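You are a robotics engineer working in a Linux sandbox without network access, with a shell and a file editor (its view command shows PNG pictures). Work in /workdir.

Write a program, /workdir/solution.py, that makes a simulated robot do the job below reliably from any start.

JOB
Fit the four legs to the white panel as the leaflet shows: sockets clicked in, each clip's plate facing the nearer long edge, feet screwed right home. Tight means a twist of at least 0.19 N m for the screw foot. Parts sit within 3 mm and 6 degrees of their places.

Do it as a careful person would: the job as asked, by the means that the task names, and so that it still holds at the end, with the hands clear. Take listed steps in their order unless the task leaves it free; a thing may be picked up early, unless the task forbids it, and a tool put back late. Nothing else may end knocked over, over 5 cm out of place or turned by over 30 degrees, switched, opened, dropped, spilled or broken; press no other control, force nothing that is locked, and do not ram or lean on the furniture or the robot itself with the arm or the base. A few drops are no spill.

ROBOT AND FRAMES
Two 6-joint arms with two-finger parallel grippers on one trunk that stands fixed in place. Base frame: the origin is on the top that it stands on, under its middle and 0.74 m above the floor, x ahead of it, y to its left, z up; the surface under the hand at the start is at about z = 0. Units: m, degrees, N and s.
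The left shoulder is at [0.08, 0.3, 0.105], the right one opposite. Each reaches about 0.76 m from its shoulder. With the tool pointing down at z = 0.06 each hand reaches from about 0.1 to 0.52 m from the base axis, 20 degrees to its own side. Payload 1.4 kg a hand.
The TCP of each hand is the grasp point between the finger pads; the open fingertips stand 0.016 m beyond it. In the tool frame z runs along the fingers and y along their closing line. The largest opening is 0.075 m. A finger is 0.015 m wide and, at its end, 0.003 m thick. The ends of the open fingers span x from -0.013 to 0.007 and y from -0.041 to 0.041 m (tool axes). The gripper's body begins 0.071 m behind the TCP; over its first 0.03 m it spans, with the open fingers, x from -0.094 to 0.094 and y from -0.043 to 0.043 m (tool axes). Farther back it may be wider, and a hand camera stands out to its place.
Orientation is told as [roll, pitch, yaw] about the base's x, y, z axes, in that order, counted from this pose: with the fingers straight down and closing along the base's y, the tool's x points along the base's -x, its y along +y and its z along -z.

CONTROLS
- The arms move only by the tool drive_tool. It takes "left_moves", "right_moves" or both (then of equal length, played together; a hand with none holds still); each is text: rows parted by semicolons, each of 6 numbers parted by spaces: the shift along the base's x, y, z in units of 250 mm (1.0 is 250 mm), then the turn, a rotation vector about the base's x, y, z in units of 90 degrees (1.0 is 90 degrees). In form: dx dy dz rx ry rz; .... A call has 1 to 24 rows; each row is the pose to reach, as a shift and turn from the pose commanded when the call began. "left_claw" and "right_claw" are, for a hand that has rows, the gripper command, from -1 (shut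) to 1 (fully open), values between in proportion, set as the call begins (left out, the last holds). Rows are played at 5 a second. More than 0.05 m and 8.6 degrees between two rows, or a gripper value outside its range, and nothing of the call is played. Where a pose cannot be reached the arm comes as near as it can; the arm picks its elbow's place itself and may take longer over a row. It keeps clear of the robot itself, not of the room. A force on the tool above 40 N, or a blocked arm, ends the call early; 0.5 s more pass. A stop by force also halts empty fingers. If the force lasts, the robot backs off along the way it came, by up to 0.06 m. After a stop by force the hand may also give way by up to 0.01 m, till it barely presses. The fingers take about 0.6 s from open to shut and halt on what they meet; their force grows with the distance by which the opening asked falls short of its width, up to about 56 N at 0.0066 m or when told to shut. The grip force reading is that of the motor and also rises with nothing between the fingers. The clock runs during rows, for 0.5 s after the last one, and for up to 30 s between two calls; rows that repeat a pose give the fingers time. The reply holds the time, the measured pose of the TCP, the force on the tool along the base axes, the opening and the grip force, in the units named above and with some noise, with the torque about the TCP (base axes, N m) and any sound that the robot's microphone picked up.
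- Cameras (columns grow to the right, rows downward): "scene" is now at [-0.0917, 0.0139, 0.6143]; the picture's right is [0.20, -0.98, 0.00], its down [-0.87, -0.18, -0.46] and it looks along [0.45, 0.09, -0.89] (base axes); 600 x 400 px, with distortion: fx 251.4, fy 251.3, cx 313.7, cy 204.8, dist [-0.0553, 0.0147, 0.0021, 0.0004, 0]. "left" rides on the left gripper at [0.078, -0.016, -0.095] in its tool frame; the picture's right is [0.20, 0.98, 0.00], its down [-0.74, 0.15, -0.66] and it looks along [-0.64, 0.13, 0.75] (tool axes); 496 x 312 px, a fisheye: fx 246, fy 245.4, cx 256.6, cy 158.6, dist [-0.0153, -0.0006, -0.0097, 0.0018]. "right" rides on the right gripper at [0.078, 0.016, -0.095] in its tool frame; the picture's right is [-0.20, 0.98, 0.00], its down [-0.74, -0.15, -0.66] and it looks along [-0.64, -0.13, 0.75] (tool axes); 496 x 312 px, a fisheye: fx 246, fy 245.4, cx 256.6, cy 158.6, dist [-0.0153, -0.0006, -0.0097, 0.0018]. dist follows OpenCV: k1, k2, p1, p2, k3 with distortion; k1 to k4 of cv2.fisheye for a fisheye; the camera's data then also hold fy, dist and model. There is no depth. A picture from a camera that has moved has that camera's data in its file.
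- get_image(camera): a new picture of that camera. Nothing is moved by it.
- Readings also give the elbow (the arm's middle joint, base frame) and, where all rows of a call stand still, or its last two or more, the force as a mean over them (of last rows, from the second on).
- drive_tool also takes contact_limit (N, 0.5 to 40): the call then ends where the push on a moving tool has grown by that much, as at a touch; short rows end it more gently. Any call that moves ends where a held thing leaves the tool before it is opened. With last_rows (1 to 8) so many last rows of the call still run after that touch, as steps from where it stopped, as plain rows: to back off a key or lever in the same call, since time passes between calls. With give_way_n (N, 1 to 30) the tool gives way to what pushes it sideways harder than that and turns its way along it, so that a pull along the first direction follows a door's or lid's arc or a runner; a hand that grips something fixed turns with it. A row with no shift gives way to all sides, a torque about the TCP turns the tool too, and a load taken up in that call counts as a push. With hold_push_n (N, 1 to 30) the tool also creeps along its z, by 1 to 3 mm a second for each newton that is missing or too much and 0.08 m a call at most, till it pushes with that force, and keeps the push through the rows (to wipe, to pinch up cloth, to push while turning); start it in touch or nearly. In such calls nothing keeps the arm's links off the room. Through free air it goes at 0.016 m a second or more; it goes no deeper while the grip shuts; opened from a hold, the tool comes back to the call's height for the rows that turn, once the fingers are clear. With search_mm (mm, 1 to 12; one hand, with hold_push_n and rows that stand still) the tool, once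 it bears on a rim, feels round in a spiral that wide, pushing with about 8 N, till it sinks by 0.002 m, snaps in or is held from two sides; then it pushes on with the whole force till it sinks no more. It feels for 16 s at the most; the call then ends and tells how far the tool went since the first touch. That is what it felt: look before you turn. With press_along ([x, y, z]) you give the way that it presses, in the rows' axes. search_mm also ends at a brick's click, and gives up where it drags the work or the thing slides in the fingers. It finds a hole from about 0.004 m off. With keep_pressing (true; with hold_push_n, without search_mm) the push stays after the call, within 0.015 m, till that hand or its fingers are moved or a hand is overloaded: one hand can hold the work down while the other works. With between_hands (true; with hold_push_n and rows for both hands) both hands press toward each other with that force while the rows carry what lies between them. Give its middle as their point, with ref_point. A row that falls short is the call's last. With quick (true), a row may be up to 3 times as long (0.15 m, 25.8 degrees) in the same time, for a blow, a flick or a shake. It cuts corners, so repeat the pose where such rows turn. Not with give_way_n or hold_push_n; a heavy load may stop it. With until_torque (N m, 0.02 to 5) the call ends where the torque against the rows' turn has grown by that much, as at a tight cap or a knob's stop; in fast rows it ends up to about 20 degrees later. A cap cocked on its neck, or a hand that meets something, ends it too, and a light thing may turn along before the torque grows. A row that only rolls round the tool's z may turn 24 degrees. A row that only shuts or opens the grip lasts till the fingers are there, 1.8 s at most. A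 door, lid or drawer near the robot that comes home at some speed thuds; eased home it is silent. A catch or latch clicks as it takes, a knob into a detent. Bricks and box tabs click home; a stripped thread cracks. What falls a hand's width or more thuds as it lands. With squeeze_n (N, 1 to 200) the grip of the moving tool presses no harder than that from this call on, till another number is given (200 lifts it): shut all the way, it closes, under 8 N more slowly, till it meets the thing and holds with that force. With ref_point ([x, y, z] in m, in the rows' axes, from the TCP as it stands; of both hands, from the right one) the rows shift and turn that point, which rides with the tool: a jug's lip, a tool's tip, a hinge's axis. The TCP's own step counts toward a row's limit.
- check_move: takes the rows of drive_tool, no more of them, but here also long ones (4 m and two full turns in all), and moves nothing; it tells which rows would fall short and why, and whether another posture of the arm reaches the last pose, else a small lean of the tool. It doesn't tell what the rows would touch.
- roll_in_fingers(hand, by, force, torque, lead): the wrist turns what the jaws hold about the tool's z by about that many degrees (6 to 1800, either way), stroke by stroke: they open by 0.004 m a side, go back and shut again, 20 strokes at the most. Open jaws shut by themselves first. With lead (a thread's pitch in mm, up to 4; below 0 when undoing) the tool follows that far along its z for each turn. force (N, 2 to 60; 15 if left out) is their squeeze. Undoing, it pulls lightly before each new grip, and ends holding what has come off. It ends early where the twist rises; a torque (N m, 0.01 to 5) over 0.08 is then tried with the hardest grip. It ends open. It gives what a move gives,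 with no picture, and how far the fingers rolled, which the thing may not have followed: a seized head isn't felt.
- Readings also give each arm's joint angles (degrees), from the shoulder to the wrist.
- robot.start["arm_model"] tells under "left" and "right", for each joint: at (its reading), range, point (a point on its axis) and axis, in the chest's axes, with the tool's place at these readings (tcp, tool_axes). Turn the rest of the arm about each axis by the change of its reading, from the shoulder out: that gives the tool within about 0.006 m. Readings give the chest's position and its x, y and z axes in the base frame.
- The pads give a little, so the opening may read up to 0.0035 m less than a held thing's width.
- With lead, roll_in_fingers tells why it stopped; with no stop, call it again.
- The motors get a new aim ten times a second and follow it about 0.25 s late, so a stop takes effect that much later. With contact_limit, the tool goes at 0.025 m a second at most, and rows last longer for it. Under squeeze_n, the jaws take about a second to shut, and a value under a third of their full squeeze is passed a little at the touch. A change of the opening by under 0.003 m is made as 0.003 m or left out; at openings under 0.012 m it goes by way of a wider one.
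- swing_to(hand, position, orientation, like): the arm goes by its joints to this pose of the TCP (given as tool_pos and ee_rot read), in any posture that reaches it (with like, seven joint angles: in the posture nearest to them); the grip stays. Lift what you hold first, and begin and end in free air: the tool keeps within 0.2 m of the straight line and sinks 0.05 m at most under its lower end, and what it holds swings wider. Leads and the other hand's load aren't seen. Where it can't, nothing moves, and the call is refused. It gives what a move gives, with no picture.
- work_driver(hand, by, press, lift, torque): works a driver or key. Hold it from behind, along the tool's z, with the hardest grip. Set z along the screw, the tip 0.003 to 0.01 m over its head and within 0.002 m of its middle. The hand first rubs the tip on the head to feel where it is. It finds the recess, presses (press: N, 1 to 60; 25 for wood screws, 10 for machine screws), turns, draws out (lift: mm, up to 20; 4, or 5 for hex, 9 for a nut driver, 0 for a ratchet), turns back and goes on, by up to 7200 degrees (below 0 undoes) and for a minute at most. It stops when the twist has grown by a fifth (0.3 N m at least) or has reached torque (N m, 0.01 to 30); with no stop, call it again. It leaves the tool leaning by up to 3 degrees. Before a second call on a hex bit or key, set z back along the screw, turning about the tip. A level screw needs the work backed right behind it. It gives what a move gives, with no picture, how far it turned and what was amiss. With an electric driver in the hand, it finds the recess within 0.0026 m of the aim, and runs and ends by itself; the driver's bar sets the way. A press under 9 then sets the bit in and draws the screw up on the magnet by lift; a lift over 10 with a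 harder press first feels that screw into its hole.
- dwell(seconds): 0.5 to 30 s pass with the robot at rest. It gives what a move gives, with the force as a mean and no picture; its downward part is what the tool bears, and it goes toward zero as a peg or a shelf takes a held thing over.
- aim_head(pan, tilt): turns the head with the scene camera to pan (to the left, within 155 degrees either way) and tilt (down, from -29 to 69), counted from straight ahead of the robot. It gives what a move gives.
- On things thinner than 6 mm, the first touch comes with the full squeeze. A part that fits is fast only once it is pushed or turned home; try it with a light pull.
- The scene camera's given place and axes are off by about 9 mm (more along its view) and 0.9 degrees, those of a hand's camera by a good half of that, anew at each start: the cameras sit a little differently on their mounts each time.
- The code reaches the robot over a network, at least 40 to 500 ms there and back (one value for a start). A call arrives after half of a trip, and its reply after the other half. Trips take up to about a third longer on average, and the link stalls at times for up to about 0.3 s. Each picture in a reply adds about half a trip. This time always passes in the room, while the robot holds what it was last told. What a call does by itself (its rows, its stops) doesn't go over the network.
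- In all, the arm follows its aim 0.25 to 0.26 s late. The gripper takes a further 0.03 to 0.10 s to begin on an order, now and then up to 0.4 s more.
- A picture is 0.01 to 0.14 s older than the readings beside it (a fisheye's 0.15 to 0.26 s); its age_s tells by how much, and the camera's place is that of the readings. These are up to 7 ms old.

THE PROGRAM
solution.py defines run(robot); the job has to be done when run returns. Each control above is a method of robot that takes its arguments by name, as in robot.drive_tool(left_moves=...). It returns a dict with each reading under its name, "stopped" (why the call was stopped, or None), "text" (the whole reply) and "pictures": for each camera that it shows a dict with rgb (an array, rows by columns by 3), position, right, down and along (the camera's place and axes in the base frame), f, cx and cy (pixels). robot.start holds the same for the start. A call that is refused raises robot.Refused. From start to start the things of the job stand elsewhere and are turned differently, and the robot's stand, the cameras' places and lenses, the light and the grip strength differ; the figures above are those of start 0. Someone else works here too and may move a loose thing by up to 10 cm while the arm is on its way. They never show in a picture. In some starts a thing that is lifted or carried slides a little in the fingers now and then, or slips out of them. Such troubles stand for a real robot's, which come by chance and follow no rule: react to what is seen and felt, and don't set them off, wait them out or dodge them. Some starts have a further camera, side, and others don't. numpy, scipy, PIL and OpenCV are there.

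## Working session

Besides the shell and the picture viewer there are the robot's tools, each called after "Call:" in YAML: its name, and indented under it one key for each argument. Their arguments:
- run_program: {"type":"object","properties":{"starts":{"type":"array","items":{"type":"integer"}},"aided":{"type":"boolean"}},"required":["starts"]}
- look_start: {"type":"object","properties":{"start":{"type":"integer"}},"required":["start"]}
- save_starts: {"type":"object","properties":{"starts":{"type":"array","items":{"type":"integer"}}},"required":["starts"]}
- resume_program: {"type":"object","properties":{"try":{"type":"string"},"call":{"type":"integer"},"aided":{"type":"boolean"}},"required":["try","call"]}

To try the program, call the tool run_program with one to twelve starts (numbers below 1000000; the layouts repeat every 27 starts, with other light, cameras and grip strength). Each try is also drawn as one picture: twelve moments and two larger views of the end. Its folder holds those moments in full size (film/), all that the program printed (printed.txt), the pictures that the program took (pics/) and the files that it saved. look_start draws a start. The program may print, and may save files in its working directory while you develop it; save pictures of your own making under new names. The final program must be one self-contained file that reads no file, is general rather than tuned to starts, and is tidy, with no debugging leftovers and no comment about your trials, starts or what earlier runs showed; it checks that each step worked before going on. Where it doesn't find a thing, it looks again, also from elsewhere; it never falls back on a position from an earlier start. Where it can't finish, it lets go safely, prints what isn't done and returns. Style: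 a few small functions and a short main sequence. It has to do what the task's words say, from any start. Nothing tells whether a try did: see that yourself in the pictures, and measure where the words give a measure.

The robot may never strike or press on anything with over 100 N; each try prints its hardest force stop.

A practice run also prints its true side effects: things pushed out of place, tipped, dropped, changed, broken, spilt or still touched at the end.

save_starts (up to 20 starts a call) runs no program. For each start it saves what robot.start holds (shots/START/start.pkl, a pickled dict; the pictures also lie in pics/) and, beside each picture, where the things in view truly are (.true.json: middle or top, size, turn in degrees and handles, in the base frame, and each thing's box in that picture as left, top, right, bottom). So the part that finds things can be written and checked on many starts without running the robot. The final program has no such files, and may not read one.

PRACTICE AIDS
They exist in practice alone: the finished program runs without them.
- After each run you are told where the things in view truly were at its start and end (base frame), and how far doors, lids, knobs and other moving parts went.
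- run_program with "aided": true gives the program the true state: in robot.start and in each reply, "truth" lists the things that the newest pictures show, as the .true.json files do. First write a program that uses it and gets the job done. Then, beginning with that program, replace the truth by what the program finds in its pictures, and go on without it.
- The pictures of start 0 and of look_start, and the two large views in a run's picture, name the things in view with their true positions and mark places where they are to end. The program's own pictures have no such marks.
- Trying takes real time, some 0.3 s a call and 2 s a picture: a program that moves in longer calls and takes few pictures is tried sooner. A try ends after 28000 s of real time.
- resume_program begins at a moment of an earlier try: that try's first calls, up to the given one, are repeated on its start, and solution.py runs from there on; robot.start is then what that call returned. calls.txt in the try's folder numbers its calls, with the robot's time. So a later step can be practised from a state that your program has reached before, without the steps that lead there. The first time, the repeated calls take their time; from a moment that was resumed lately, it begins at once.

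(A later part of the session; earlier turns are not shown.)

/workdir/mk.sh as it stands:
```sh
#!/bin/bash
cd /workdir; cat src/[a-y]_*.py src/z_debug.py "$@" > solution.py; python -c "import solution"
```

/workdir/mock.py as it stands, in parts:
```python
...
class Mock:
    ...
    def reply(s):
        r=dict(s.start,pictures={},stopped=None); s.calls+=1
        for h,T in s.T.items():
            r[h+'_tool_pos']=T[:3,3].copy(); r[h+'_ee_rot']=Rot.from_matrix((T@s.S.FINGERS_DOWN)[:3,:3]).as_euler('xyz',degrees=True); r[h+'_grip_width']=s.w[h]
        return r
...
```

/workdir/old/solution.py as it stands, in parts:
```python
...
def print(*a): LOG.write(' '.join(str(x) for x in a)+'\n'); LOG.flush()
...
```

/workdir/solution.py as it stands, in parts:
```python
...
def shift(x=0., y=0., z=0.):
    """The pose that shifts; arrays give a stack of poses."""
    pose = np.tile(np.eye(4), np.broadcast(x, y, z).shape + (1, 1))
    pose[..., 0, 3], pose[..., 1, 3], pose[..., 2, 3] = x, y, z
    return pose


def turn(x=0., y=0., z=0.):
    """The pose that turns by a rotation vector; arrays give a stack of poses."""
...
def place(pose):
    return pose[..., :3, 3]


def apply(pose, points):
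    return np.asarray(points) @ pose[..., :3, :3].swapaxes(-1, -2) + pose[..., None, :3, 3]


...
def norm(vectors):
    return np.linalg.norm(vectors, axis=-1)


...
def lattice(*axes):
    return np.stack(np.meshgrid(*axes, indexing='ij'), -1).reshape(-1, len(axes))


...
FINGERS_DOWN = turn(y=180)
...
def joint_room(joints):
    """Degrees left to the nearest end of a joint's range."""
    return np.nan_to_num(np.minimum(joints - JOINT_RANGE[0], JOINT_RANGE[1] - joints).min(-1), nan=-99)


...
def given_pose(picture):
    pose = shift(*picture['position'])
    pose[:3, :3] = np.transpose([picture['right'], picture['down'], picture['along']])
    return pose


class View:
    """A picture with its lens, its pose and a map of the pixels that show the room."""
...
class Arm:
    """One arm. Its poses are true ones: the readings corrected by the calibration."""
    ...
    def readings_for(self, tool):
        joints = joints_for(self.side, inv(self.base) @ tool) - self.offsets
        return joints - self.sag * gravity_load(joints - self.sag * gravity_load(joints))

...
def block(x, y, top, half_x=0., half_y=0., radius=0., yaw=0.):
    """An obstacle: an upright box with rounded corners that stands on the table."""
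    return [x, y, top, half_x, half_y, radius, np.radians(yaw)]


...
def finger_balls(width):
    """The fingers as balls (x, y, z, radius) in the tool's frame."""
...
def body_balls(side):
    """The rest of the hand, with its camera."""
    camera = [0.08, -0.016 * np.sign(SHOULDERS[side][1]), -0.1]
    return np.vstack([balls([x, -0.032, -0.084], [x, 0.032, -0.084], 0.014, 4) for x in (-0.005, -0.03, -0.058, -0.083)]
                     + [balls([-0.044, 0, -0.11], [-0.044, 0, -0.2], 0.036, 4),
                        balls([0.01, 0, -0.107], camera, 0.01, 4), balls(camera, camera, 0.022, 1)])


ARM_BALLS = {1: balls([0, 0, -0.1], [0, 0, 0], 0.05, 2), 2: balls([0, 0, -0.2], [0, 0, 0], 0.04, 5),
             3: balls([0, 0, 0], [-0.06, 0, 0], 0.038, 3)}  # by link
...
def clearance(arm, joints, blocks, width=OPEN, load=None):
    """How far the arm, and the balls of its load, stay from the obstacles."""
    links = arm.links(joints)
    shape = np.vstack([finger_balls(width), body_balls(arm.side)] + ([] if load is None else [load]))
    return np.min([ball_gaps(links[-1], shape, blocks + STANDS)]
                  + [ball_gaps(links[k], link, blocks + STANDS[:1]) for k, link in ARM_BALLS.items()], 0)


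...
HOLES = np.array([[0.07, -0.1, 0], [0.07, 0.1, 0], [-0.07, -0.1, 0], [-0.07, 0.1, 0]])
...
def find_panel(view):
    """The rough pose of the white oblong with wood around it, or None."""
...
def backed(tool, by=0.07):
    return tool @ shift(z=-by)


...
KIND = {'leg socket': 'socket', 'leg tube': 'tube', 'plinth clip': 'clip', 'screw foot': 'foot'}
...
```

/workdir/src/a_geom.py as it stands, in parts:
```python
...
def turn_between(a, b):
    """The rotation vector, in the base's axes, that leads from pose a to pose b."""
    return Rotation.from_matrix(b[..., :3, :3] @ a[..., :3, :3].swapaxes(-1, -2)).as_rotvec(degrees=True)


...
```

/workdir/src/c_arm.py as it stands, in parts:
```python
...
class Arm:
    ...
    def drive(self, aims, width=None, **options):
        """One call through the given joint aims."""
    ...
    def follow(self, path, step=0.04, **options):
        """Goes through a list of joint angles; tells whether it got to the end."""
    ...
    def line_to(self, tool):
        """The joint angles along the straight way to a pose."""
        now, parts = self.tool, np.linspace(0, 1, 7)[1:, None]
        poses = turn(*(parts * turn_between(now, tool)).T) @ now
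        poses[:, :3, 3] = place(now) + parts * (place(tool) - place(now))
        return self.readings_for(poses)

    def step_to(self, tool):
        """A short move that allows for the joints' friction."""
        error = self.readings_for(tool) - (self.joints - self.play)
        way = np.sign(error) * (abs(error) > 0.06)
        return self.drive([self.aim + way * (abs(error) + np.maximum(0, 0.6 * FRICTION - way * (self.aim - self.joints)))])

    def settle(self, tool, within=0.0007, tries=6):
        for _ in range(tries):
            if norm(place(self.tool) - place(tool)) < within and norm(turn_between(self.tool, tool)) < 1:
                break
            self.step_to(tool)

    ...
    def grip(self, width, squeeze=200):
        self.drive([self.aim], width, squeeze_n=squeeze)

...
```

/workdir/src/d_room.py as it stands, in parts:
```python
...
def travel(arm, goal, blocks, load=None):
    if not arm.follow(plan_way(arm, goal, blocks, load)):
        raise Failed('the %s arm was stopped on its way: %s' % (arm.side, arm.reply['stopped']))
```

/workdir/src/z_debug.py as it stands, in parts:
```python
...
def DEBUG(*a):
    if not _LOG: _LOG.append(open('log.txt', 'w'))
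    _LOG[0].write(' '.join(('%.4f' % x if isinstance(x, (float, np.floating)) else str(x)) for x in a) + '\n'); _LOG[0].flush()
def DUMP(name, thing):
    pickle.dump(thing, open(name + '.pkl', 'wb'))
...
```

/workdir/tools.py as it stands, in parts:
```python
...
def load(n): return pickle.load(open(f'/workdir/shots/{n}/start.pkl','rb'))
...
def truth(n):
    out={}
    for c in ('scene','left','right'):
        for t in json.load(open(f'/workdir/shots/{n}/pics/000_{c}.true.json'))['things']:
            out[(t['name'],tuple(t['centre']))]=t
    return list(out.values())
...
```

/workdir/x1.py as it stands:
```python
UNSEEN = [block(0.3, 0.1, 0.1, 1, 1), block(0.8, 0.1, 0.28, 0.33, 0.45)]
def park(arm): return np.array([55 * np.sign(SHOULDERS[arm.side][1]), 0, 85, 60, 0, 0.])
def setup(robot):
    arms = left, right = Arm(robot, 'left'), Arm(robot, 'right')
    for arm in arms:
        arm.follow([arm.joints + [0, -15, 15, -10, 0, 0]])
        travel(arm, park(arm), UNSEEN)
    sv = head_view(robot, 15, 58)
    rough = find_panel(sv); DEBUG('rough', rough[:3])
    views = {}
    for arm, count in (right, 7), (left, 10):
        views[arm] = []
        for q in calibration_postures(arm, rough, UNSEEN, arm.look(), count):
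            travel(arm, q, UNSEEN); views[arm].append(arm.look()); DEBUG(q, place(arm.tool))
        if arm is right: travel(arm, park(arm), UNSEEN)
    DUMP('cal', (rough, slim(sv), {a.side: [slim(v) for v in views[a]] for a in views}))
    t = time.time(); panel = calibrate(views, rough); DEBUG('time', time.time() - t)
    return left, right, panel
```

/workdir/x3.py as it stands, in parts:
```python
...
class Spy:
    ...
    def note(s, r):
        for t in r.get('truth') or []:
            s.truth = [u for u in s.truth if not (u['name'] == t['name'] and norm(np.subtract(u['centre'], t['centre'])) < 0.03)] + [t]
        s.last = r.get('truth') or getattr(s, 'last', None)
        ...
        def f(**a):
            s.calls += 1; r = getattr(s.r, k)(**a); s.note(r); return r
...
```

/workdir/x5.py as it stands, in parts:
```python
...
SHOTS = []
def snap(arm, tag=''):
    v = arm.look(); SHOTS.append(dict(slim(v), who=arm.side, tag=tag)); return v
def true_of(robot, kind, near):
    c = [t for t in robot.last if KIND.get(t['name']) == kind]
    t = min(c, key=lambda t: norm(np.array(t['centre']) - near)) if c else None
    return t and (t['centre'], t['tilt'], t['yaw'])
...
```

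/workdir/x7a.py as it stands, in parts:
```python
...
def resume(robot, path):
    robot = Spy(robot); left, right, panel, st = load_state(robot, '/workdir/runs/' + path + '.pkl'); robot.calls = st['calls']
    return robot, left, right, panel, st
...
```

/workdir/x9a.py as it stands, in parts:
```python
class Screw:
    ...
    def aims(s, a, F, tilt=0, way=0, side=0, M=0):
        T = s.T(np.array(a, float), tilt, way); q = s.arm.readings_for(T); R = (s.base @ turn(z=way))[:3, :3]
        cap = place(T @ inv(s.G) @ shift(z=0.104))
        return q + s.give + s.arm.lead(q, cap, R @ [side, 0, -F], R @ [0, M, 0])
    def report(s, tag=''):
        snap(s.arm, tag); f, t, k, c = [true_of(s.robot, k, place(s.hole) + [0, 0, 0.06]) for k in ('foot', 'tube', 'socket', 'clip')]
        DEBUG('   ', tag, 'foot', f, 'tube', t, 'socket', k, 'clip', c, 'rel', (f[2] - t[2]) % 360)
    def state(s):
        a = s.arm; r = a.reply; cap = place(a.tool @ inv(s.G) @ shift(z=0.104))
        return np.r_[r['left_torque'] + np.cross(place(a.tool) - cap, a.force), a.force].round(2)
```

```bash
cd /workdir; cut -c1-230 runs/021*/log.txt
```

```text
LOAD 33 3 180 2 0.3000 [ 0.06 -0.07  0.03  0.3   0.5  29.  ]
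give [-0.215   1.0483  0.2096  0.8051 -0.0469 -0.3447]
again [ 0.03 -0.13 -0.    0.    1.1  32.5 ] [-0.0913  0.053   0.0388  0.0641 -0.0534 -0.1124]
tilted [ 0.03  0.02  0.01  1.2   1.   33.2 ] 
    tilted foot ([0.401, 0.349, 0.114], 3, 12.0) tube ([0.403, 0.35, 0.07], 3, 90.0) socket ([0.405, 0.35, 0.026], 0, -73.0) clip ([0.398, 0.35, 0.055], 2, -92.0) rel 282.0000
  a 10 [ 0.06  0.01  0.2   1.2   0.3  32.4 ]  0
  a -10 [ 0.05 -0.    0.13  0.3  -0.2  32.9 ]  0
  a -30 [ 0.02  0.01  0.16  0.5  -0.9  32.  ]  0
    turned foot ([0.401, 0.349, 0.114], 3, -47.0) tube ([0.403, 0.349, 0.07], 3, 42.0) socket ([0.405, 0.35, 0.026], 0, -74.0) clip ([0.398, 0.35, 0.055], 0, -94.0) rel 271.0000
    open foot ([0.405, 0.35, 0.114], 0, -48.0) tube ([0.405, 0.35, 0.07], 0, 41.0) socket ([0.405, 0.35, 0.026], 0, -74.0) clip ([0.399, 0.35, 0.055], 0, -93.0) rel 271.0000
LOAD 33 4 180 3 0.4000 [ 0.05 -0.15  0.02 -1.1   0.2  27.5 ]
give [-0.2873  1.1421  0.1751  0.8433  0.1725 -0.2344]
again [ 0.02 -0.2   0.03  0.1   0.7  31.4 ] [-0.2995  0.0543  0.0187  0.1044 -0.278  -0.1266]
tilted [ 0.09  0.03  0.02  3.8  -0.1  32.8 ] 
    tilted foot ([0.4, 0.349, 0.114], 4, -48.0) tube ([0.403, 0.349, 0.07], 3, 42.0) socket ([0.405, 0.35, 0.026], 0, -74.0) clip ([0.398, 0.35, 0.055], 2, -94.0) rel 270.0000
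  a 10 [ 0.01 -0.03  0.19  2.9  -0.3  30.7 ]  0
  a -10 [ 0.08 -0.01  0.2   2.6  -1.3  33.1 ]  0
  a -30 [ 0.04 -0.07  0.15  0.2  -0.1  32.9 ]  0
    turned foot ([0.4, 0.349, 0.114], 4, -106.0) tube ([0.403, 0.349, 0.071], 4, -16.0) socket ([0.405, 0.35, 0.026], 0, -75.0) clip ([0.398, 0.35, 0.055], 0, -96.0) rel 270.0000
    open foot ([0.405, 0.35, 0.114], 0, -107.0) tube ([0.405, 0.35, 0.07], 0, -17.0) socket ([0.405, 0.35, 0.026], 0, -75.0) clip ([0.398, 0.35, 0.055], 0, -95.0) rel 270.0000
LOAD 33 5 180 3 0.4000 [ 0.03 -0.17  0.02 -0.4  -0.5  26.9 ]
give [-0.2166  1.1398  0.1479  0.9278  0.2805 -0.3655]
again [-0.   -0.19 -0.03 -1.1   0.9  33.1 ] [-0.0332 -0.0054  0.136  -0.0556  0.0678  0.0535]
tilted [ 0.08  0.03  0.04  3.1   0.7  32.5 ] 
    tilted foot ([0.399, 0.349, 0.114], 4, -107.0) tube ([0.402, 0.349, 0.071], 4, -16.0) socket ([0.405, 0.35, 0.026], 0, -75.0) clip ([0.398, 0.35, 0.055], 3, -95.0) rel 269.0000
  a 10 [ 0.04 -0.07  0.2   3.3   0.7  32.6 ]  0
  a -10 [ 0.03  0.01  0.25  2.2   0.5  32.5 ]  0
  a -30 [ 0.04 -0.06  0.23  0.7  -1.4  31.  ]  0
    turned foot ([0.399, 0.349, 0.114], 5, -166.0) tube ([0.402, 0.349, 0.071], 5, -68.0) socket ([0.405, 0.35, 0.026], 0, -77.0) clip ([0.397, 0.35, 0.055], 1, -98.0) rel 262.0000
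    open foot ([0.405, 0.35, 0.114], 0, -167.0) tube ([0.405, 0.35, 0.07], 0, -69.0) socket ([0.405, 0.35, 0.026], 0, -77.0) clip ([0.399, 0.351, 0.055], 0, -98.0) rel 262.0000
LOAD 33 5 90 3 0.4000 [-0.01 -0.07  0.03  0.5   0.4  27.4 ]
give [-0.2205  0.9118  0.3808  0.7027 -0.124  -0.4363]
again [-0.   -0.09  0.01  0.6   1.1  34.1 ] [-0.0364  0.0314  0.0888 -0.0099  0.0212 -0.1476]
tilted [ 0.19 -0.12  0.05 -1.6  -1.7  31.8 ] 
    tilted foot ([0.405, 0.356, 0.114], 4, -166.0) tube ([0.405, 0.353, 0.07], 4, -68.0) socket ([0.405, 0.35, 0.026], 1, -77.0) clip ([0.399, 0.352, 0.055], 1, -96.0) rel 262.0000
  a 10 [ 0.29 -0.12  0.22  0.7  -1.3  31.4 ]  0
  a -10 [ 0.24 -0.05  0.26  1.   -1.8  34.  ]  0
  a -30 [ 0.25 -0.19  0.23 -2.7  -2.8  31.7 ]  0
    turned foot ([0.405, 0.358, 0.114], 5, 135.0) tube ([0.405, 0.354, 0.071], 5, -127.0) socket ([0.405, 0.35, 0.026], 1, -79.0) clip ([0.399, 0.354, 0.055], 1, -109.0) rel 262.0000
    open foot ([0.405, 0.35, 0.114], 0, 134.0) tube ([0.405, 0.35, 0.07], 0, -128.0) socket ([0.405, 0.35, 0.026], 0, -79.0) clip ([0.399, 0.352, 0.055], 0, -111.0) rel 262.0000
LOAD 33 6 0 3 0.4000 [ 0.02 -0.11  0.    0.9  -0.1  27.  ]
give [-0.0487  1.0802  0.2935  0.8332  0.0962 -0.2055]
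again [ 0.01 -0.18  0.03  0.2   0.3  32.1 ] [-0.1414  0.0506 -0.0103  0.1931  0.0103 -0.0751]
tilted [ 0.04 -0.4   0.   -4.5   0.6  32.3 ] 
    tilted foot ([0.413, 0.35, 0.114], 6, 134.0) tube ([0.409, 0.35, 0.071], 6, -128.0) socket ([0.405, 0.35, 0.026], 1, -79.0) clip ([0.401, 0.353, 0.055], 1, -110.0) rel 262.0000
  a 10 [-0.03 -0.39  0.25 -1.4   0.3  32.8 ]  0
  a -10 [ 0.1  -0.4   0.21 -3.5   0.1  31.2 ]  0
  a -30 [ 0.1  -0.32  0.27 -2.3  -0.2  32.6 ]  0
    turned foot ([0.413, 0.35, 0.114], 5, 76.0) tube ([0.409, 0.35, 0.071], 5, 175.0) socket ([0.405, 0.35, 0.026], 1, -82.0) clip ([0.404, 0.356, 0.055], 1, -152.0) rel 261.0000
    open foot ([0.405, 0.35, 0.114], 0, 74.0) tube ([0.405, 0.35, 0.07], 0, 174.0) socket ([0.405, 0.35, 0.026], 0, -82.0) clip ([0.402, 0.355, 0.055], 0, -155.0) rel 260.0000
```

```bash
cd /workdir; cat > t10.py <<'E'
import solution as S, tools, numpy as np, mock
from solution import *
import collections
rows=[]
for n in range(27):
    tr=tools.truth(n); st=tools.load(n)
    p=find_panel(View(st['pictures']['scene'],given_pose(st['pictures']['scene'])))
    lf=[t for t in tr if t['name']=='leaflet']
    print(n, None if p is None else place(p).round(3), [(t['centre'],t['yaw']) for t in lf], set(t['name'] for t in tr)-set(KIND)-{'leaflet'})
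E
python t10.py; grep -h "truly, at the start" -m1 runs/*/printed.txt | head -3; python - <<'E'
import json;print(json.load(open('/workdir/shots/0/pics/000_scene.true.json')))
E
```

```text
0 [0.344 0.156 0.018] [([0.641, 0.038, 0.133], -105.0)] set()
1 [0.264 0.18  0.018] [] set()
2 [0.332 0.096 0.018] [] set()
3 [0.328 0.252 0.018] [] set()
4 [0.28  0.212 0.018] [] set()
5 [0.284 0.084 0.018] [] set()
6 [0.356 0.136 0.018] [] set()
7 [0.34  0.236 0.018] [] set()
8 [0.336 0.152 0.018] [] set()
9 [0.332 0.148 0.018] [] set()
10 [0.292 0.1   0.018] [] set()
11 [0.336 0.144 0.018] [] set()
12 [0.336 0.244 0.018] [([0.608, 0.209, 0.133], -84.0)] set()
13 [0.336 0.26  0.018] [] set()
14 [0.336 0.144 0.018] [] set()
15 [0.26  0.204 0.018] [] set()
16 [0.34  0.156 0.018] [] set()
17 [0.324 0.104 0.018] [([0.642, 0.066, 0.133], -72.0)] set()
18 [0.332 0.204 0.018] [] set()
19 [0.308 0.236 0.018] [] set()
20 [0.336 0.148 0.018] [] set()
21 [0.288 0.224 0.018] [([0.584, 0.287, 0.133], -73.0)] set()
22 [0.328 0.248 0.018] [] set()
23 [0.328 0.148 0.018] [([0.603, 0.223, 0.133], -90.0)] set()
24 [0.316 0.084 0.018] [] set()
25 [0.34  0.14  0.018] [] set()
26 [0.352 0.156 0.018] [] set()
{'time_s': 0.0, 'things': [{'name': 'leg tube', 'centre': [0.125, 0.189, 0.048], 'size': [0.032, 0.032, 0.095], 'yaw': -131.0, 'tilt': 0, 'foot_top_z': [0.0, 0.095], 'box': [248, 205, 268, 232]}, {'name': 'plinth clip', 'centre': [0.259, -0.095, 0.035], 'size': [0.044, 0.048, 0.018], 'yaw': -90.0, 'tilt': 0, 'foot_top_z': [0.026, 0.044], 'box': [369, 186, 388, 207]}, {'name': 'leg tube', 'centre': [0.393, 0.677, 0.048], 'size': [0.032, 0.032, 0.095], 'yaw': 156.0, 'tilt': 0, 'foot_top_z': [0.0, 0.095], 'box': [122, 97, 146, 127]}, {'name': 'plinth clip', 'centre': [0.262, -0.171, 0.035], 'size': [0.044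, 0.048, 0.018], 'yaw': -80.0, 'tilt': 0, 'foot_top_z': [0.026, 0.044], 'box': [399, 191, 420, 211]}, {'name': 'leg tube', 'centre': [0.189, 0.696, 0.048], 'size': [0.032, 0.032, 0.095], 'yaw': 146.0, 'tilt': 0, 'foot_top_z': [0.0, 0.095], 'box': [74, 148, 110, 177]}, {'name': 'plinth clip', 'centre': [0.259, -0.245, 0.035], 'size': [0.044, 0.048, 0.018], 'yaw': -90.0, 'tilt': 0, 'foot_top_z': [0.026, 0.044], 'box': [427, 197, 447, 218]}, {'name': 'leg tube', 'centre': [0.482, 0.544, 0.048], 'size': [0.032, 0.032, 0.095], 'yaw': 68.0, 'tilt': 0, 'foot_top_z': [0.0, 0.095]}, {'name': 'plinth clip', 'centre': [0.287, -0.333, 0.038], 'size': [0.044, 0.048, 0.018], 'yaw': 174.0, 'tilt': 9, 'foot_top_z': [0.026, 0.051], 'box': [459, 193, 482, 213]}, {'name': 'leg socket', 'centre': [0.293, 0.329, 0.02], 'size': [0.054, 0.054, 0.04], 'yaw': -53.0, 'tilt': 29, 'foot_top_z': [-0.016, 0.056], 'box': [221, 151, 241, 170]}, {'name': 'screw foot', 'centre': [0.409, -0.085, 0.02], 'size': [0.051, 0.051, 0.038], 'yaw': 80.0, 'tilt': 8, 'foot_top_z': [-0.003, 0.043], 'box': [371, 144, 389, 159]}, {'name': 'screw foot', 'centre': [0.209, -0.016, 0.019], 'size': [0.051, 0.051, 0.038], 'yaw': 143.0, 'tilt': 0, 'foot_top_z': [0.0, 0.038], 'box': [336, 198, 357, 218]}, {'name': 'leg socket', 'centre': [0.357, 0.473, 0.034], 'size': [0.054, 0.054, 0.04], 'yaw': 44.0, 'tilt': 0, 'foot_top_z': [0.014, 0.054]}, {'name': 'screw foot', 'centre': [0.435, -0.28, 0.019], 'size': [0.051, 0.051, 0.038], 'yaw': 100.0, 'tilt': 0, 'foot_top_z': [0.0, 0.038], 'box': [436, 149, 456, 167]}, {'name': 'leg socket', 'centre': [0.265, 0.62, 0.034], 'size': [0.054, 0.054, 0.04], 'yaw': -90.0, 'tilt': 0, 'foot_top_z': [0.014, 0.054], 'box': [122, 140, 145, 159]}, {'name': 'screw foot', 'centre': [0.369, -0.441, 0.019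], 'size': [0.051, 0.051, 0.038], 'yaw': -101.0, 'tilt': 0, 'foot_top_z': [0.0, 0.038], 'box': [494, 178, 516, 196]}, {'name': 'leaflet', 'centre': [0.641, 0.038, 0.133], 'size': [0.42, 0.193, 0.265], 'yaw': -105.0, 'tilt': 0, 'foot_top_z': [0.0, 0.265], 'box': [281, -5, 448, 141]}]}
```

View /workdir/runs/021_start12/film.png

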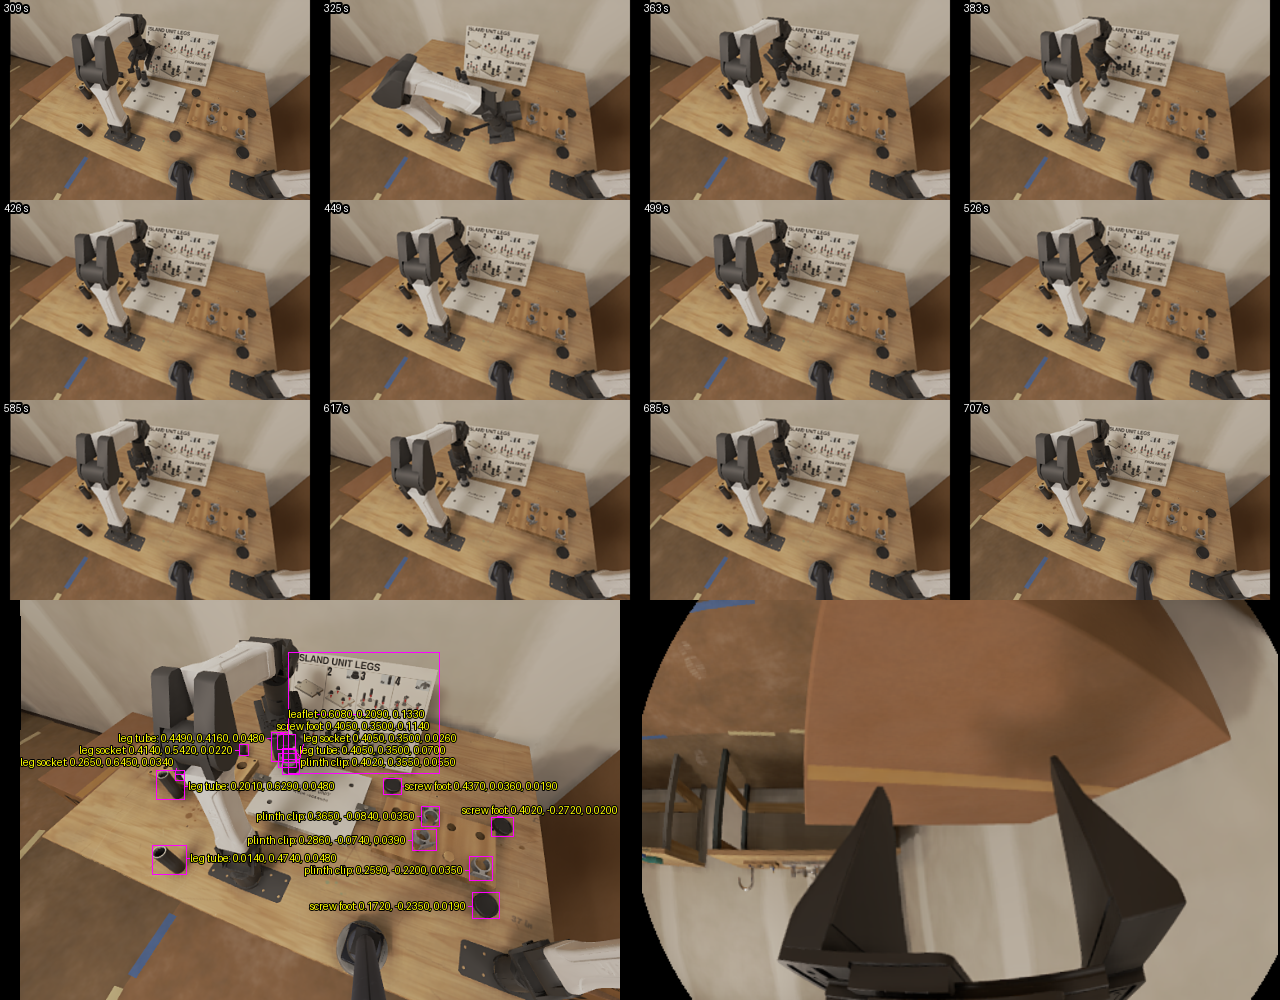

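```bash
cd /workdir; cat > t11.py <<'E'
import solution as S, tools, numpy as np, mock, sys
from solution import *
r=mock.Mock(S,0); L,R=Arm(r,'left'),Arm(r,'right')
def all_balls(arm,joints,width):
    links=arm.links(joints); sh=np.vstack([finger_balls(width),body_balls(arm.side)])
    P=[apply(links[-1],sh[:,:3])]+[apply(links[k],b[:,:3]) for k,b in ARM_BALLS.items()]
    return np.concatenate(P,-2), np.concatenate([sh[:,3]]+[b[:,3] for b in ARM_BALLS.values()])
def family(z,leans,over):
    sp,le=lattice(np.arange(0,360,10),leans).T
    return turn(z=sp)@shift(z=z)@turn(y=-le)@FINGERS_DOWN@shift(0,0,over-0.015),sp,le
def ok(arm,T,B,w,more=[]):
    q=arm.readings_for(np.stack([T,backed(T,0.05)]+more)); room=joint_room(q).min(0); free=np.full(len(T),-1.); a=room>3
    if a.any(): free[a]=clearance(arm,q[:,a],B,w).min(0)
    return q[0],room,free
for px in 0.285,0.335:
  for py in 0.1,0.15,0.2,0.25:
    panel=shift(px,py,0.018); holes=apply(panel,HOLES)
    for k,h in enumerate(holes):
        B=[block(0.3,0.1,0.027,1,1),block(0.6,py,0.08,0.097,0.4),block(0.6,py,0.27,0.06,0.4)]+[block(px,py+s*0.16,0.037,0.03,0.03) for s in(-1,1)]
        B+=[block(*o[:2],0.134,radius=0.03) for j,o in enumerate(holes) if j!=k]+[block(*h[:2],0.064,radius=0.022),block(h[0]+np.sign(HOLES[k,0])*0.028,h[1],0.064,0.002,0.022)]
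        out=[]
        for A,C in (L,R),(R,L):
            T,sp,le=family(0.083,[-50,-60,-70,-80],0.008); T=shift(*h[:2])@T
            q,room,free=ok(A,T,B,0.05); g=np.nonzero((free>0.002))[0]
            U,sp2,le2=family(0.124,np.arange(10,90,10),0.008); U=shift(*h[:2])@U
            q2,room2,free2=ok(C,U,B,0.07); g2=np.nonzero(free2>0.005)[0]
            best=None
            if len(g) and len(g2):
                Pa,ra=all_balls(A,q[g],0.034); Pb,rb=all_balls(C,q2[g2],0.052); nf=len(finger_balls(0.05))
                D=np.zeros((len(g),len(g2)))
                for i in range(len(g)):
                    d=norm(Pa[i][None,:,None]-Pb[:,None])-ra[:,None]-rb; d[:,:nf,:nf]+=0.02
                    D[i]=d.min((1,2))
                good=np.zeros((len(T),len(U)),bool); good[np.ix_(g,g2)]=D>0.02
                G=good.reshape(36,4,36,8)
                def run_len(axis):
                    n=0;cur=G.copy()
                    while cur.any() and n<12: last=cur; n+=1; cur=cur&np.roll(G,-n,axis)
                    return (n-1)*10, (np.argwhere(last)[len(np.argwhere(last))//2] if n else None)
                best=(run_len(0)[0],run_len(2)[0],good.sum())
            out.append((A.side[0]+' on tube',len(g),len(g2),best))
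        print(px,py,k,*out)
E
time python t11.py
```

```text
0.285 0.1 0 ('l on tube', 0, 65, None) ('r on tube', 4, 57, (10, 40, np.int64(59)))
0.285 0.1 1 ('l on tube', 5, 28, (20, 40, np.int64(35))) ('r on tube', 1, 80, (0, 30, np.int64(8)))
0.285 0.1 2 ('l on tube', 3, 85, (20, 60, np.int64(33))) ('r on tube', 4, 74, (30, 40, np.int64(41)))
0.285 0.1 3 ('l on tube', 10, 42, (30, 30, np.int64(93))) ('r on tube', 2, 39, (-10, -10, np.int64(0)))
0.285 0.15 0 ('l on tube', 0, 57, None) ('r on tube', 2, 62, (0, 40, np.int64(29)))
0.285 0.15 1 ('l on tube', 6, 20, (30, 40, np.int64(45))) ('r on tube', 0, 77, None)
0.285 0.15 2 ('l on tube', 2, 74, (10, 50, np.int64(21))) ('r on tube', 3, 83, (20, 50, np.int64(38)))
0.285 0.15 3 ('l on tube', 3, 32, (10, 30, np.int64(41))) ('r on tube', 0, 24, None)
0.285 0.2 0 ('l on tube', 1, 50, (-10, -10, np.int64(0))) ('r on tube', 1, 72, (0, 40, np.int64(12)))
0.285 0.2 1 ('l on tube', 5, 13, (30, 40, np.int64(35))) ('r on tube', 0, 77, None)
0.285 0.2 2 ('l on tube', 1, 73, (0, 40, np.int64(8))) ('r on tube', 2, 80, (10, 30, np.int64(24)))
0.285 0.2 3 ('l on tube', 0, 20, None) ('r on tube', 0, 19, None)
0.285 0.25 0 ('l on tube', 2, 44, (-10, -10, np.int64(0))) ('r on tube', 0, 76, None)
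0.285 0.25 1 ('l on tube', 4, 8, (30, 40, np.int64(26))) ('r on tube', 0, 77, None)
0.285 0.25 2 ('l on tube', 4, 63, (10, 50, np.int64(42))) ('r on tube', 2, 63, (10, 20, np.int64(11)))
0.285 0.25 3 ('l on tube', 1, 9, (0, 10, np.int64(6))) ('r on tube', 0, 25, None)
0.335 0.1 0 ('l on tube', 0, 55, None) ('r on tube', 1, 50, (0, 40, np.int64(13)))
0.335 0.1 1 ('l on tube', 5, 19, (20, 40, np.int64(33))) ('r on tube', 0, 75, None)
0.335 0.1 2 ('l on tube', 2, 94, (10, 70, np.int64(35))) ('r on tube', 3, 83, (20, 50, np.int64(47)))
0.335 0.1 3 ('l on tube', 17, 47, (40, 40, np.int64(154))) ('r on tube', 1, 76, (0, 20, np.int64(8)))
0.335 0.15 0 ('l on tube', 1, 48, (-10, -10, np.int64(0))) ('r on tube', 0, 59, None)
0.335 0.15 1 ('l on tube', 5, 15, (20, 40, np.int64(29))) ('r on tube', 0, 76, None)
0.335 0.15 2 ('l on tube', 3, 83, (10, 70, np.int64(31))) ('r on tube', 2, 90, (10, 60, np.int64(34)))
0.335 0.15 3 ('l on tube', 16, 33, (30, 40, np.int64(141))) ('r on tube', 1, 60, (0, 0, np.int64(1)))
0.335 0.2 0 ('l on tube', 1, 42, (-10, -10, np.int64(0))) ('r on tube', 0, 62, None)
0.335 0.2 1 ('l on tube', 5, 12, (30, 40, np.int64(35))) ('r on tube', 0, 76, None)
0.335 0.2 2 ('l on tube', 0, 77, None) ('r on tube', 2, 94, (10, 70, np.int64(38)))
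0.335 0.2 3 ('l on tube', 15, 21, (40, 30, np.int64(88))) ('r on tube', 0, 56, None)
0.335 0.25 0 ('l on tube', 2, 34, (-10, -10, np.int64(0))) ('r on tube', 0, 69, None)
0.335 0.25 1 ('l on tube', 5, 5, (30, 40, np.int64(17))) ('r on tube', 0, 75, None)
0.335 0.25 2 ('l on tube', 5, 66, (20, 40, np.int64(26))) ('r on tube', 1, 89, (0, 40, np.int64(17)))
0.335 0.25 3 ('l on tube', 11, 10, (40, 30, np.int64(49))) ('r on tube', 0, 60, None)
real	0m2.178s
user	0m2.230s
sys	0m0.143s
```

```bash
cd /workdir; cat > x10.py <<'E'
def wedge(S, F, tilt, way, side, M, span=30, n=6):
    arm = S.arm
    S.give = np.zeros(6); arm.grip(0)
    arm.follow(S.aims([span], min(F, 28)), step=0.015)
    S.give = arm.joints - arm.readings_for(S.T(span))
    arm.follow(S.aims([span], F, tilt, way, side, M), step=0.005); out = [S.state()]
    ends = np.linspace(span, -span, n + 1)
    for a, b in zip(ends, ends[1:]):
        if not arm.follow(S.aims(np.linspace(a, b, 3)[1:], F, tilt, way, side, M)): DEBUG(arm.reply['stopped'])
        out.append(S.state())
    out = np.array(out); DEBUG('LOAD', F, tilt, way, side, M, 'Mz', out[:, 2], 'mean', out[1:].mean(0).round(3), 'Fmax', norm(out[:, 3:]).max())
    S.report('turned')
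    arm.follow(S.aims([-span], min(F, 33)), step=0.01); S.give *= 0; DEBUG('heard', arm.reply['text'].count('heard'))
    arm.follow(S.aims([-span], 2), step=0.015); arm.grip(0.068)
    arm.follow(arm.readings_for(S.T(np.linspace(-span, span, 12)))); arm.settle(S.T(span), 0.001, 2)
def run(robot):
    robot, left, right, panel, st = resume(robot, '020_start12/state_down'); arm = left
    hole = panel @ shift(*HOLES[1]); S = Screw(robot, arm, hole)
    try:
        for d in -1, 1:
            out = []
            for a in np.arange(20, -31, -10) * -d: arm.follow(arm.readings_for(S.T(np.array([a])))); out.append(S.state()[2])
            DEBUG('free', d, np.array(out), np.mean(out))
        arm.settle(S.T(30), 0.001, 2)
        for args in (36, 6, 180, 3, 0.4), (36, 7, 180, 3, 0.5), (36, 8, 180, 3, 0.6), (36, 8, 180, 0, 0.9), (36, 9, 180, 4, 0.8): wedge(S, *args)
        S.report('end')
    finally: DUMP('shots', SHOTS)
E
./mk.sh x1.py x3.py x5.py x7a.py x9a.py x10.py
```

```text
(no output)
```

Call:
resume_program:
  try: "020_start12"
  call: 450
  aided: true

```text
start 12: the program ran to its end; ended at 732 s after 96 calls; force stops 0; side effects: none; picture: runs/022_start12/film.png
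truly, at the start (base frame, m): leg tube middle [0.449, 0.416, 0.048], turned -33.0 degrees; plinth clip middle [0.259, 0.005, 0.035], turned -90.0 degrees; plinth clip middle [0.286, -0.074, 0.039], turned -51.0 degrees; leg tube middle [0.201, 0.629, 0.048], turned 20.0 degrees; plinth clip middle [0.365, -0.084, 0.035], turned 99.0 degrees; leg tube middle [0.014, 0.474, 0.048], turned -21.0 degrees; plinth clip middle [0.259, -0.22, 0.035], turned -90.0 degrees; leg socket middle [0.265, 0.495, 0.034], turned -90.0 degrees; screw foot middle [0.142, 0.07, 0.019], turned 170.0 degrees; leg socket middle [0.414, 0.542, 0.022], turned 130.0 degrees; screw foot middle [0.437, 0.036, 0.019], turned 38.0 degrees; leg socket middle [0.265, 0.645, 0.034], turned -90.0 degrees; screw foot middle [0.172, -0.235, 0.019], turned -4.0 degrees; leg socket middle [0.363, 0.727, 0.034], turned 23.0 degrees; screw foot middle [0.402, -0.272, 0.02], turned 138.0 degrees; leaflet middle [0.608, 0.209, 0.133], turned -84.0 degrees
truly, at the end (base frame, m): leg tube middle [0.449, 0.416, 0.048], turned -33.0 degrees; plinth clip middle [0.403, 0.355, 0.055], turned -153.0 degrees; leg tube middle [0.405, 0.35, 0.07], turned 172.0 degrees; plinth clip middle [0.286, -0.074, 0.039], turned -51.0 degrees; leg tube middle [0.201, 0.629, 0.048], turned 20.0 degrees; plinth clip middle [0.365, -0.084, 0.035], turned 99.0 degrees; leg tube middle [0.014, 0.474, 0.048], turned -21.0 degrees; plinth clip middle [0.259, -0.22, 0.035], turned -90.0 degrees; leg socket middle [0.405, 0.35, 0.026], turned -123.0 degrees; screw foot middle [0.405, 0.35, 0.114], turned 73.0 degrees; leg socket middle [0.414, 0.542, 0.022], turned 130.0 degrees; screw foot middle [0.437, 0.036, 0.019], turned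 38.0 degrees; leg socket middle [0.265, 0.645, 0.034], turned -90.0 degrees; screw foot middle [0.172, -0.235, 0.019], turned -4.0 degrees; leg socket middle [0.363, 0.727, 0.034], turned 23.0 degrees; screw foot middle [0.402, -0.272, 0.02], turned 138.0 degrees
```

```bash
cd /workdir; cut -c1-230 runs/022*/log.txt
```

```text
free -1 [0.02 0.02 0.04 0.03 0.02 0.02] 0.0250
free 1 [-0.   -0.02 -0.01 -0.05 -0.02 -0.05] -0.0250
LOAD 36 6 180 3 0.4000 Mz [0.06 0.13 0.18 0.2  0.24 0.3  0.26] mean [ 0.077  0.022  0.218  2.95  -0.2   34.7  ] Fmax 35.6147
    turned foot ([0.397, 0.35, 0.114], 6, -47.0) tube ([0.401, 0.35, 0.071], 6, 53.0) socket ([0.405, 0.35, 0.026], 1, -76.0) clip ([0.397, 0.35, 0.055], 3, -96.0) rel 260.0000
heard 0
LOAD 36 7 180 3 0.5000 Mz [0.04 0.3  0.29 0.36 0.24 0.27 0.27] mean [ 0.067  0.097  0.288  2.433 -0.417 35.25 ] Fmax 37.0471
    turned foot ([0.397, 0.348, 0.115], 6, -106.0) tube ([0.401, 0.349, 0.071], 6, -7.0) socket ([0.405, 0.35, 0.026], 1, -82.0) clip ([0.397, 0.351, 0.055], 2, -103.0) rel 261.0000
heard 0
LOAD 36 8 180 3 0.6000 Mz [0.07 0.44 0.29 0.28 0.27 0.32 0.3 ] mean [ 0.082  0.09   0.317  1.833 -0.383 34.55 ] Fmax 36.0364
    turned foot ([0.394, 0.349, 0.115], 8, -166.0) tube ([0.4, 0.349, 0.071], 8, -67.0) socket ([0.405, 0.35, 0.027], 2, -94.0) clip ([0.396, 0.352, 0.056], 4, -117.0) rel 261.0000
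heard 0
LOAD 36 8 180 0 0.9000 Mz [0.05 0.4  0.22 0.27 0.36 0.19 0.19] mean [ 0.015  0.297  0.272 -1.083 -0.617 32.783] Fmax 36.1311
    turned foot ([0.399, 0.348, 0.114], 5, 134.0) tube ([0.402, 0.349, 0.071], 5, -127.0) socket ([0.405, 0.35, 0.026], 0, -101.0) clip ([0.399, 0.353, 0.055], 1, -128.0) rel 261.0000
heard 0
LOAD 36 9 180 4 0.8000 Mz [0.03 0.34 0.31 0.36 0.3  0.31 0.27] mean [ 0.038  0.115  0.315  3.    -0.1   34.467] Fmax 35.9929
    turned foot ([0.392, 0.349, 0.115], 9, 74.0) tube ([0.399, 0.35, 0.072], 9, 173.0) socket ([0.404, 0.35, 0.027], 3, -123.0) clip ([0.398, 0.355, 0.056], 4, -155.0) rel 261.0000
heard 0
    end foot ([0.405, 0.35, 0.114], 0, 73.0) tube ([0.405, 0.35, 0.07], 0, 172.0) socket ([0.405, 0.35, 0.026], 0, -123.0) clip ([0.403, 0.355, 0.055], 0, -153.0) rel 261.0000
```

```bash
cd /workdir; cat > x11.py <<'E'
def run(robot):
    robot, left, right, panel, st = resume(robot, '020_start12/state_down'); arm = left
    hole = panel @ shift(*HOLES[1]); S = Screw(robot, arm, hole)
    try:
        arm.grip(0); T = arm.tool
        for h in 0.005, 0.012, 0.02, 0.03: arm.step_to(shift(z=h) @ T)
        arm.follow(arm.line_to(shift(-0.01, 0, 0.05) @ T), step=0.01); arm.follow(arm.line_to(shift(-0.05, 0, 0.06) @ T), step=0.02)
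        S = Screw(robot, arm, shift(0.27, 0.1, 0.08))
        arm.follow(arm.line_to(S.T(35))); arm.settle(S.T(35)); note(arm, 'there')
        U = S.base @ turn(z=70) @ shift(z=0.028) @ turn(y=-72) @ FINGERS_DOWN @ shift(0, 0, -0.008)
        B = [block(0.3, 0.1, 0.06, 1, 1)]
        travel(right, right.readings_for(shift(z=0.03) @ backed(U, 0.08)), B); right.follow(right.line_to(backed(U, 0.05))); right.settle(backed(U, 0.05), 0.002); snap(right, 'near')
        right.follow(right.line_to(U), step=0.015); right.settle(U, 0.001); snap(right, 'at'); right.grip(0); note(right, 'shut', U)
        def rel():
            snap(arm); f, t = [true_of(robot, k, place(S.base) + [0, 0, 0.06]) for k in ('foot', 'tube')]; return f, t, (f[2] - t[2]) % 360
        def step(a):
            arm.follow(S.aims([a], 0)); m = []; heard = [l for l in arm.reply['text'].split('\n') if 'heard' in l]
            for k in range(4): m.append((S.state()[2], arm.reply['right_torque'][2])); arm.drive([arm.aim])
            DEBUG(a, np.mean(m, 0).round(3), 'lag %.1f' % turn_between(S.T(a), arm.tool)[2], arm.force, rel(), heard, arm.reply['stopped'] or '')
        for a in 30, 25, 20, 15, 10, 5, 0, -5, -10, -15, -20: step(a)
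        for a in -10, 0, 5, 10, 15, 20, 30, 40, 50, 60: step(a)
    finally: DUMP('shots', SHOTS)
E
./mk.sh x1.py x3.py x5.py x7a.py x9a.py x11.py
```

```text
(no output)
```

Call:
resume_program:
  try: "020_start12"
  call: 450
  aided: true

```text
start 12: the program ran to its end; ended at 758 s after 175 calls; force stops 0; side effects: legs foot0 is still touched; legs leg1 is still touched; picture: runs/023_start12/film.png
truly, at the start (base frame, m): leg tube middle [0.449, 0.416, 0.048], turned -33.0 degrees; plinth clip middle [0.259, 0.005, 0.035], turned -90.0 degrees; plinth clip middle [0.286, -0.074, 0.039], turned -51.0 degrees; leg tube middle [0.201, 0.629, 0.048], turned 20.0 degrees; plinth clip middle [0.365, -0.084, 0.035], turned 99.0 degrees; leg tube middle [0.014, 0.474, 0.048], turned -21.0 degrees; plinth clip middle [0.259, -0.22, 0.035], turned -90.0 degrees; leg socket middle [0.265, 0.495, 0.034], turned -90.0 degrees; screw foot middle [0.142, 0.07, 0.019], turned 170.0 degrees; leg socket middle [0.414, 0.542, 0.022], turned 130.0 degrees; screw foot middle [0.437, 0.036, 0.019], turned 38.0 degrees; leg socket middle [0.265, 0.645, 0.034], turned -90.0 degrees; screw foot middle [0.172, -0.235, 0.019], turned -4.0 degrees; leg socket middle [0.363, 0.727, 0.034], turned 23.0 degrees; screw foot middle [0.402, -0.272, 0.02], turned 138.0 degrees; leaflet middle [0.608, 0.209, 0.133], turned -84.0 degrees
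truly, at the end (base frame, m): leg tube middle [0.449, 0.416, 0.048], turned -33.0 degrees; plinth clip middle [0.368, 0.348, 0.042], turned -89.0 degrees; leg tube middle [0.265, 0.104, 0.132], turned 22.0 degrees; plinth clip middle [0.286, -0.074, 0.039], turned -51.0 degrees; leg tube middle [0.201, 0.629, 0.048], turned 20.0 degrees; leg tube middle [0.014, 0.474, 0.048], turned -21.0 degrees; plinth clip middle [0.259, -0.22, 0.035], turned -90.0 degrees; leg socket middle [0.405, 0.35, 0.026], turned -73.0 degrees; screw foot middle [0.265, 0.104, 0.176], turned -8.0 degrees; leg socket middle [0.414, 0.542, 0.022], turned 130.0 degrees; screw foot middle [0.437, 0.036, 0.019], turned 38.0 degrees; leg socket middle [0.265, 0.645, 0.034], turned -90.0 degrees; screw foot middle [0.172, -0.235, 0.019], turned -4.0 degrees; leg socket middle [0.363, 0.727, 0.034], turned 23.0 degrees; screw foot middle [0.402, -0.272, 0.02], turned 138.0 degrees; leaflet middle [0.608, 0.209, 0.133], turned -84.0 degrees
```

```bash
cd /workdir; cut -c1-230 runs/023*/log.txt
```

```text
there t 603.3000 [266.5 100.2 198.9]  F [-0.1, 0.4, -0.2] M [0.01, 0.01, -0.05] w 50.2 g 50.9000 
shut t 622.3000 [-0.4 -0.3  1.2] [ 0.1  0.  -0. ] F [-1.4, -0.8, 0.7] M [-0.01, -0.11, -0.02] w 31.0 g 51.3000 
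30 [ 0.142 -0.09 ] lag 1.5 [ 0.8 -0.1  1.3] (([0.267, 0.103, 0.176], 0, -38.0), ([0.267, 0.103, 0.132], 0, 43.0), 279.0) [] 
25 [ 0.195 -0.138] lag 1.7 [1.  1.  1.8] (([0.268, 0.103, 0.176], 0, -42.0), ([0.268, 0.103, 0.132], 0, 43.0), 275.0) [] 
20 [ 0.428 -0.342] lag 3.7 [1.2 0.4 1.2] (([0.27, 0.102, 0.175], 0, -45.0), ([0.271, 0.102, 0.131], 0, 42.0), 273.0) [] 
15 [ 0.585 -0.525] lag 4.3 [ 2.2 -0.9  1.6] (([0.272, 0.101, 0.175], 0, -50.0), ([0.272, 0.101, 0.131], 1, 41.0), 269.0) [] 
10 [ 0.923 -0.858] lag 6.6 [ 2.6 -1.4  0.5] (([0.275, 0.099, 0.174], 1, -52.0), ([0.276, 0.099, 0.13], 1, 40.0), 268.0) [] 
5 [ 1.16 -1.06] lag 7.7 [ 3.  -3.1  2. ] (([0.277, 0.099, 0.173], 1, -56.0), ([0.277, 0.098, 0.13], 1, 39.0), 265.0) [] 
0 [ 0.465 -0.442] lag 3.5 [ 0.8 -0.1  0. ] (([0.273, 0.101, 0.173], 0, -65.0), ([0.273, 0.101, 0.129], 0, 34.0), 261.0) [] 
-5 [ 0.81  -0.745] lag 6.0 [ 1.4 -1.   0.8] (([0.273, 0.101, 0.173], 0, -67.0), ([0.273, 0.101, 0.129], 0, 32.0), 261.0) [] 
-10 [ 1.032 -0.92 ] lag 6.6 [ 0.8 -0.8  0.3] (([0.275, 0.101, 0.174], 0, -72.0), ([0.276, 0.101, 0.13], 0, 28.0), 260.0) [] 
-15 [ 0.995 -0.867] lag 6.1 [ 1.  -3.3 -0.1] (([0.276, 0.099, 0.174], 1, -77.0), ([0.276, 0.1, 0.13], 1, 23.0), 260.0) [] 
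-20 [ 0.88  -0.825] lag 5.9 [-0.4 -0.8 -0.4] (([0.275, 0.098, 0.174], 1, -82.0), ([0.275, 0.099, 0.13], 1, 18.0), 260.0) [] 
-10 [-0.122  0.058] lag -0.6 [0.7 1.4 1.1] (([0.268, 0.101, 0.175], 1, -79.0), ([0.267, 0.102, 0.131], 1, 21.0), 260.0) [] 
0 [-0.495  0.415] lag -3.2 [-0.3  2.3  0. ] (([0.263, 0.104, 0.176], 2, -72.0), ([0.261, 0.105, 0.132], 2, 23.0), 265.0) [] 
5 [-0.568  0.52 ] lag -2.8 [1.4 3.7 1.5] (([0.261, 0.105, 0.177], 2, -66.0), ([0.26, 0.106, 0.133], 2, 24.0), 270.0) [] 
10 [-0.648  0.55 ] lag -3.1 [0.6 4.1 0.7] (([0.261, 0.105, 0.177], 2, -62.0), ([0.26, 0.106, 0.133], 2, 24.0), 274.0) [] 
15 [-0.652  0.598] lag -3.3 [1.  5.1 2.1] (([0.26, 0.107, 0.179], 1, -57.0), ([0.259, 0.107, 0.135], 1, 24.0), 279.0) [] 
20 [-0.822  0.745] lag -4.0 [-0.2  6.4  0.5] (([0.26, 0.107, 0.18], 1, -52.0), ([0.258, 0.108, 0.136], 2, 25.0), 283.0) [] 
30 [-0.062  0.06 ] lag -0.1 [1.6 1.8 0.4] (([0.265, 0.105, 0.178], 1, -39.0), ([0.265, 0.105, 0.134], 1, 23.0), 298.0) [] 
40 [-0.07   0.068] lag 0.3 [ 0.8  3.8 -0.5] (([0.266, 0.104, 0.176], 0, -28.0), ([0.265, 0.104, 0.132], 0, 22.0), 310.0) [] 
50 [-0.18   0.165] lag -1.0 [-0.3  3.8  0.6] (([0.265, 0.104, 0.176], 1, -19.0), ([0.264, 0.104, 0.132], 1, 22.0), 319.0) [] 
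60 [-0.08   0.057] lag -0.1 [ 0.1  1.8 -1.6] (([0.265, 0.104, 0.176], 1, -8.0), ([0.265, 0.104, 0.132], 1, 22.0), 330.0) [] 
```

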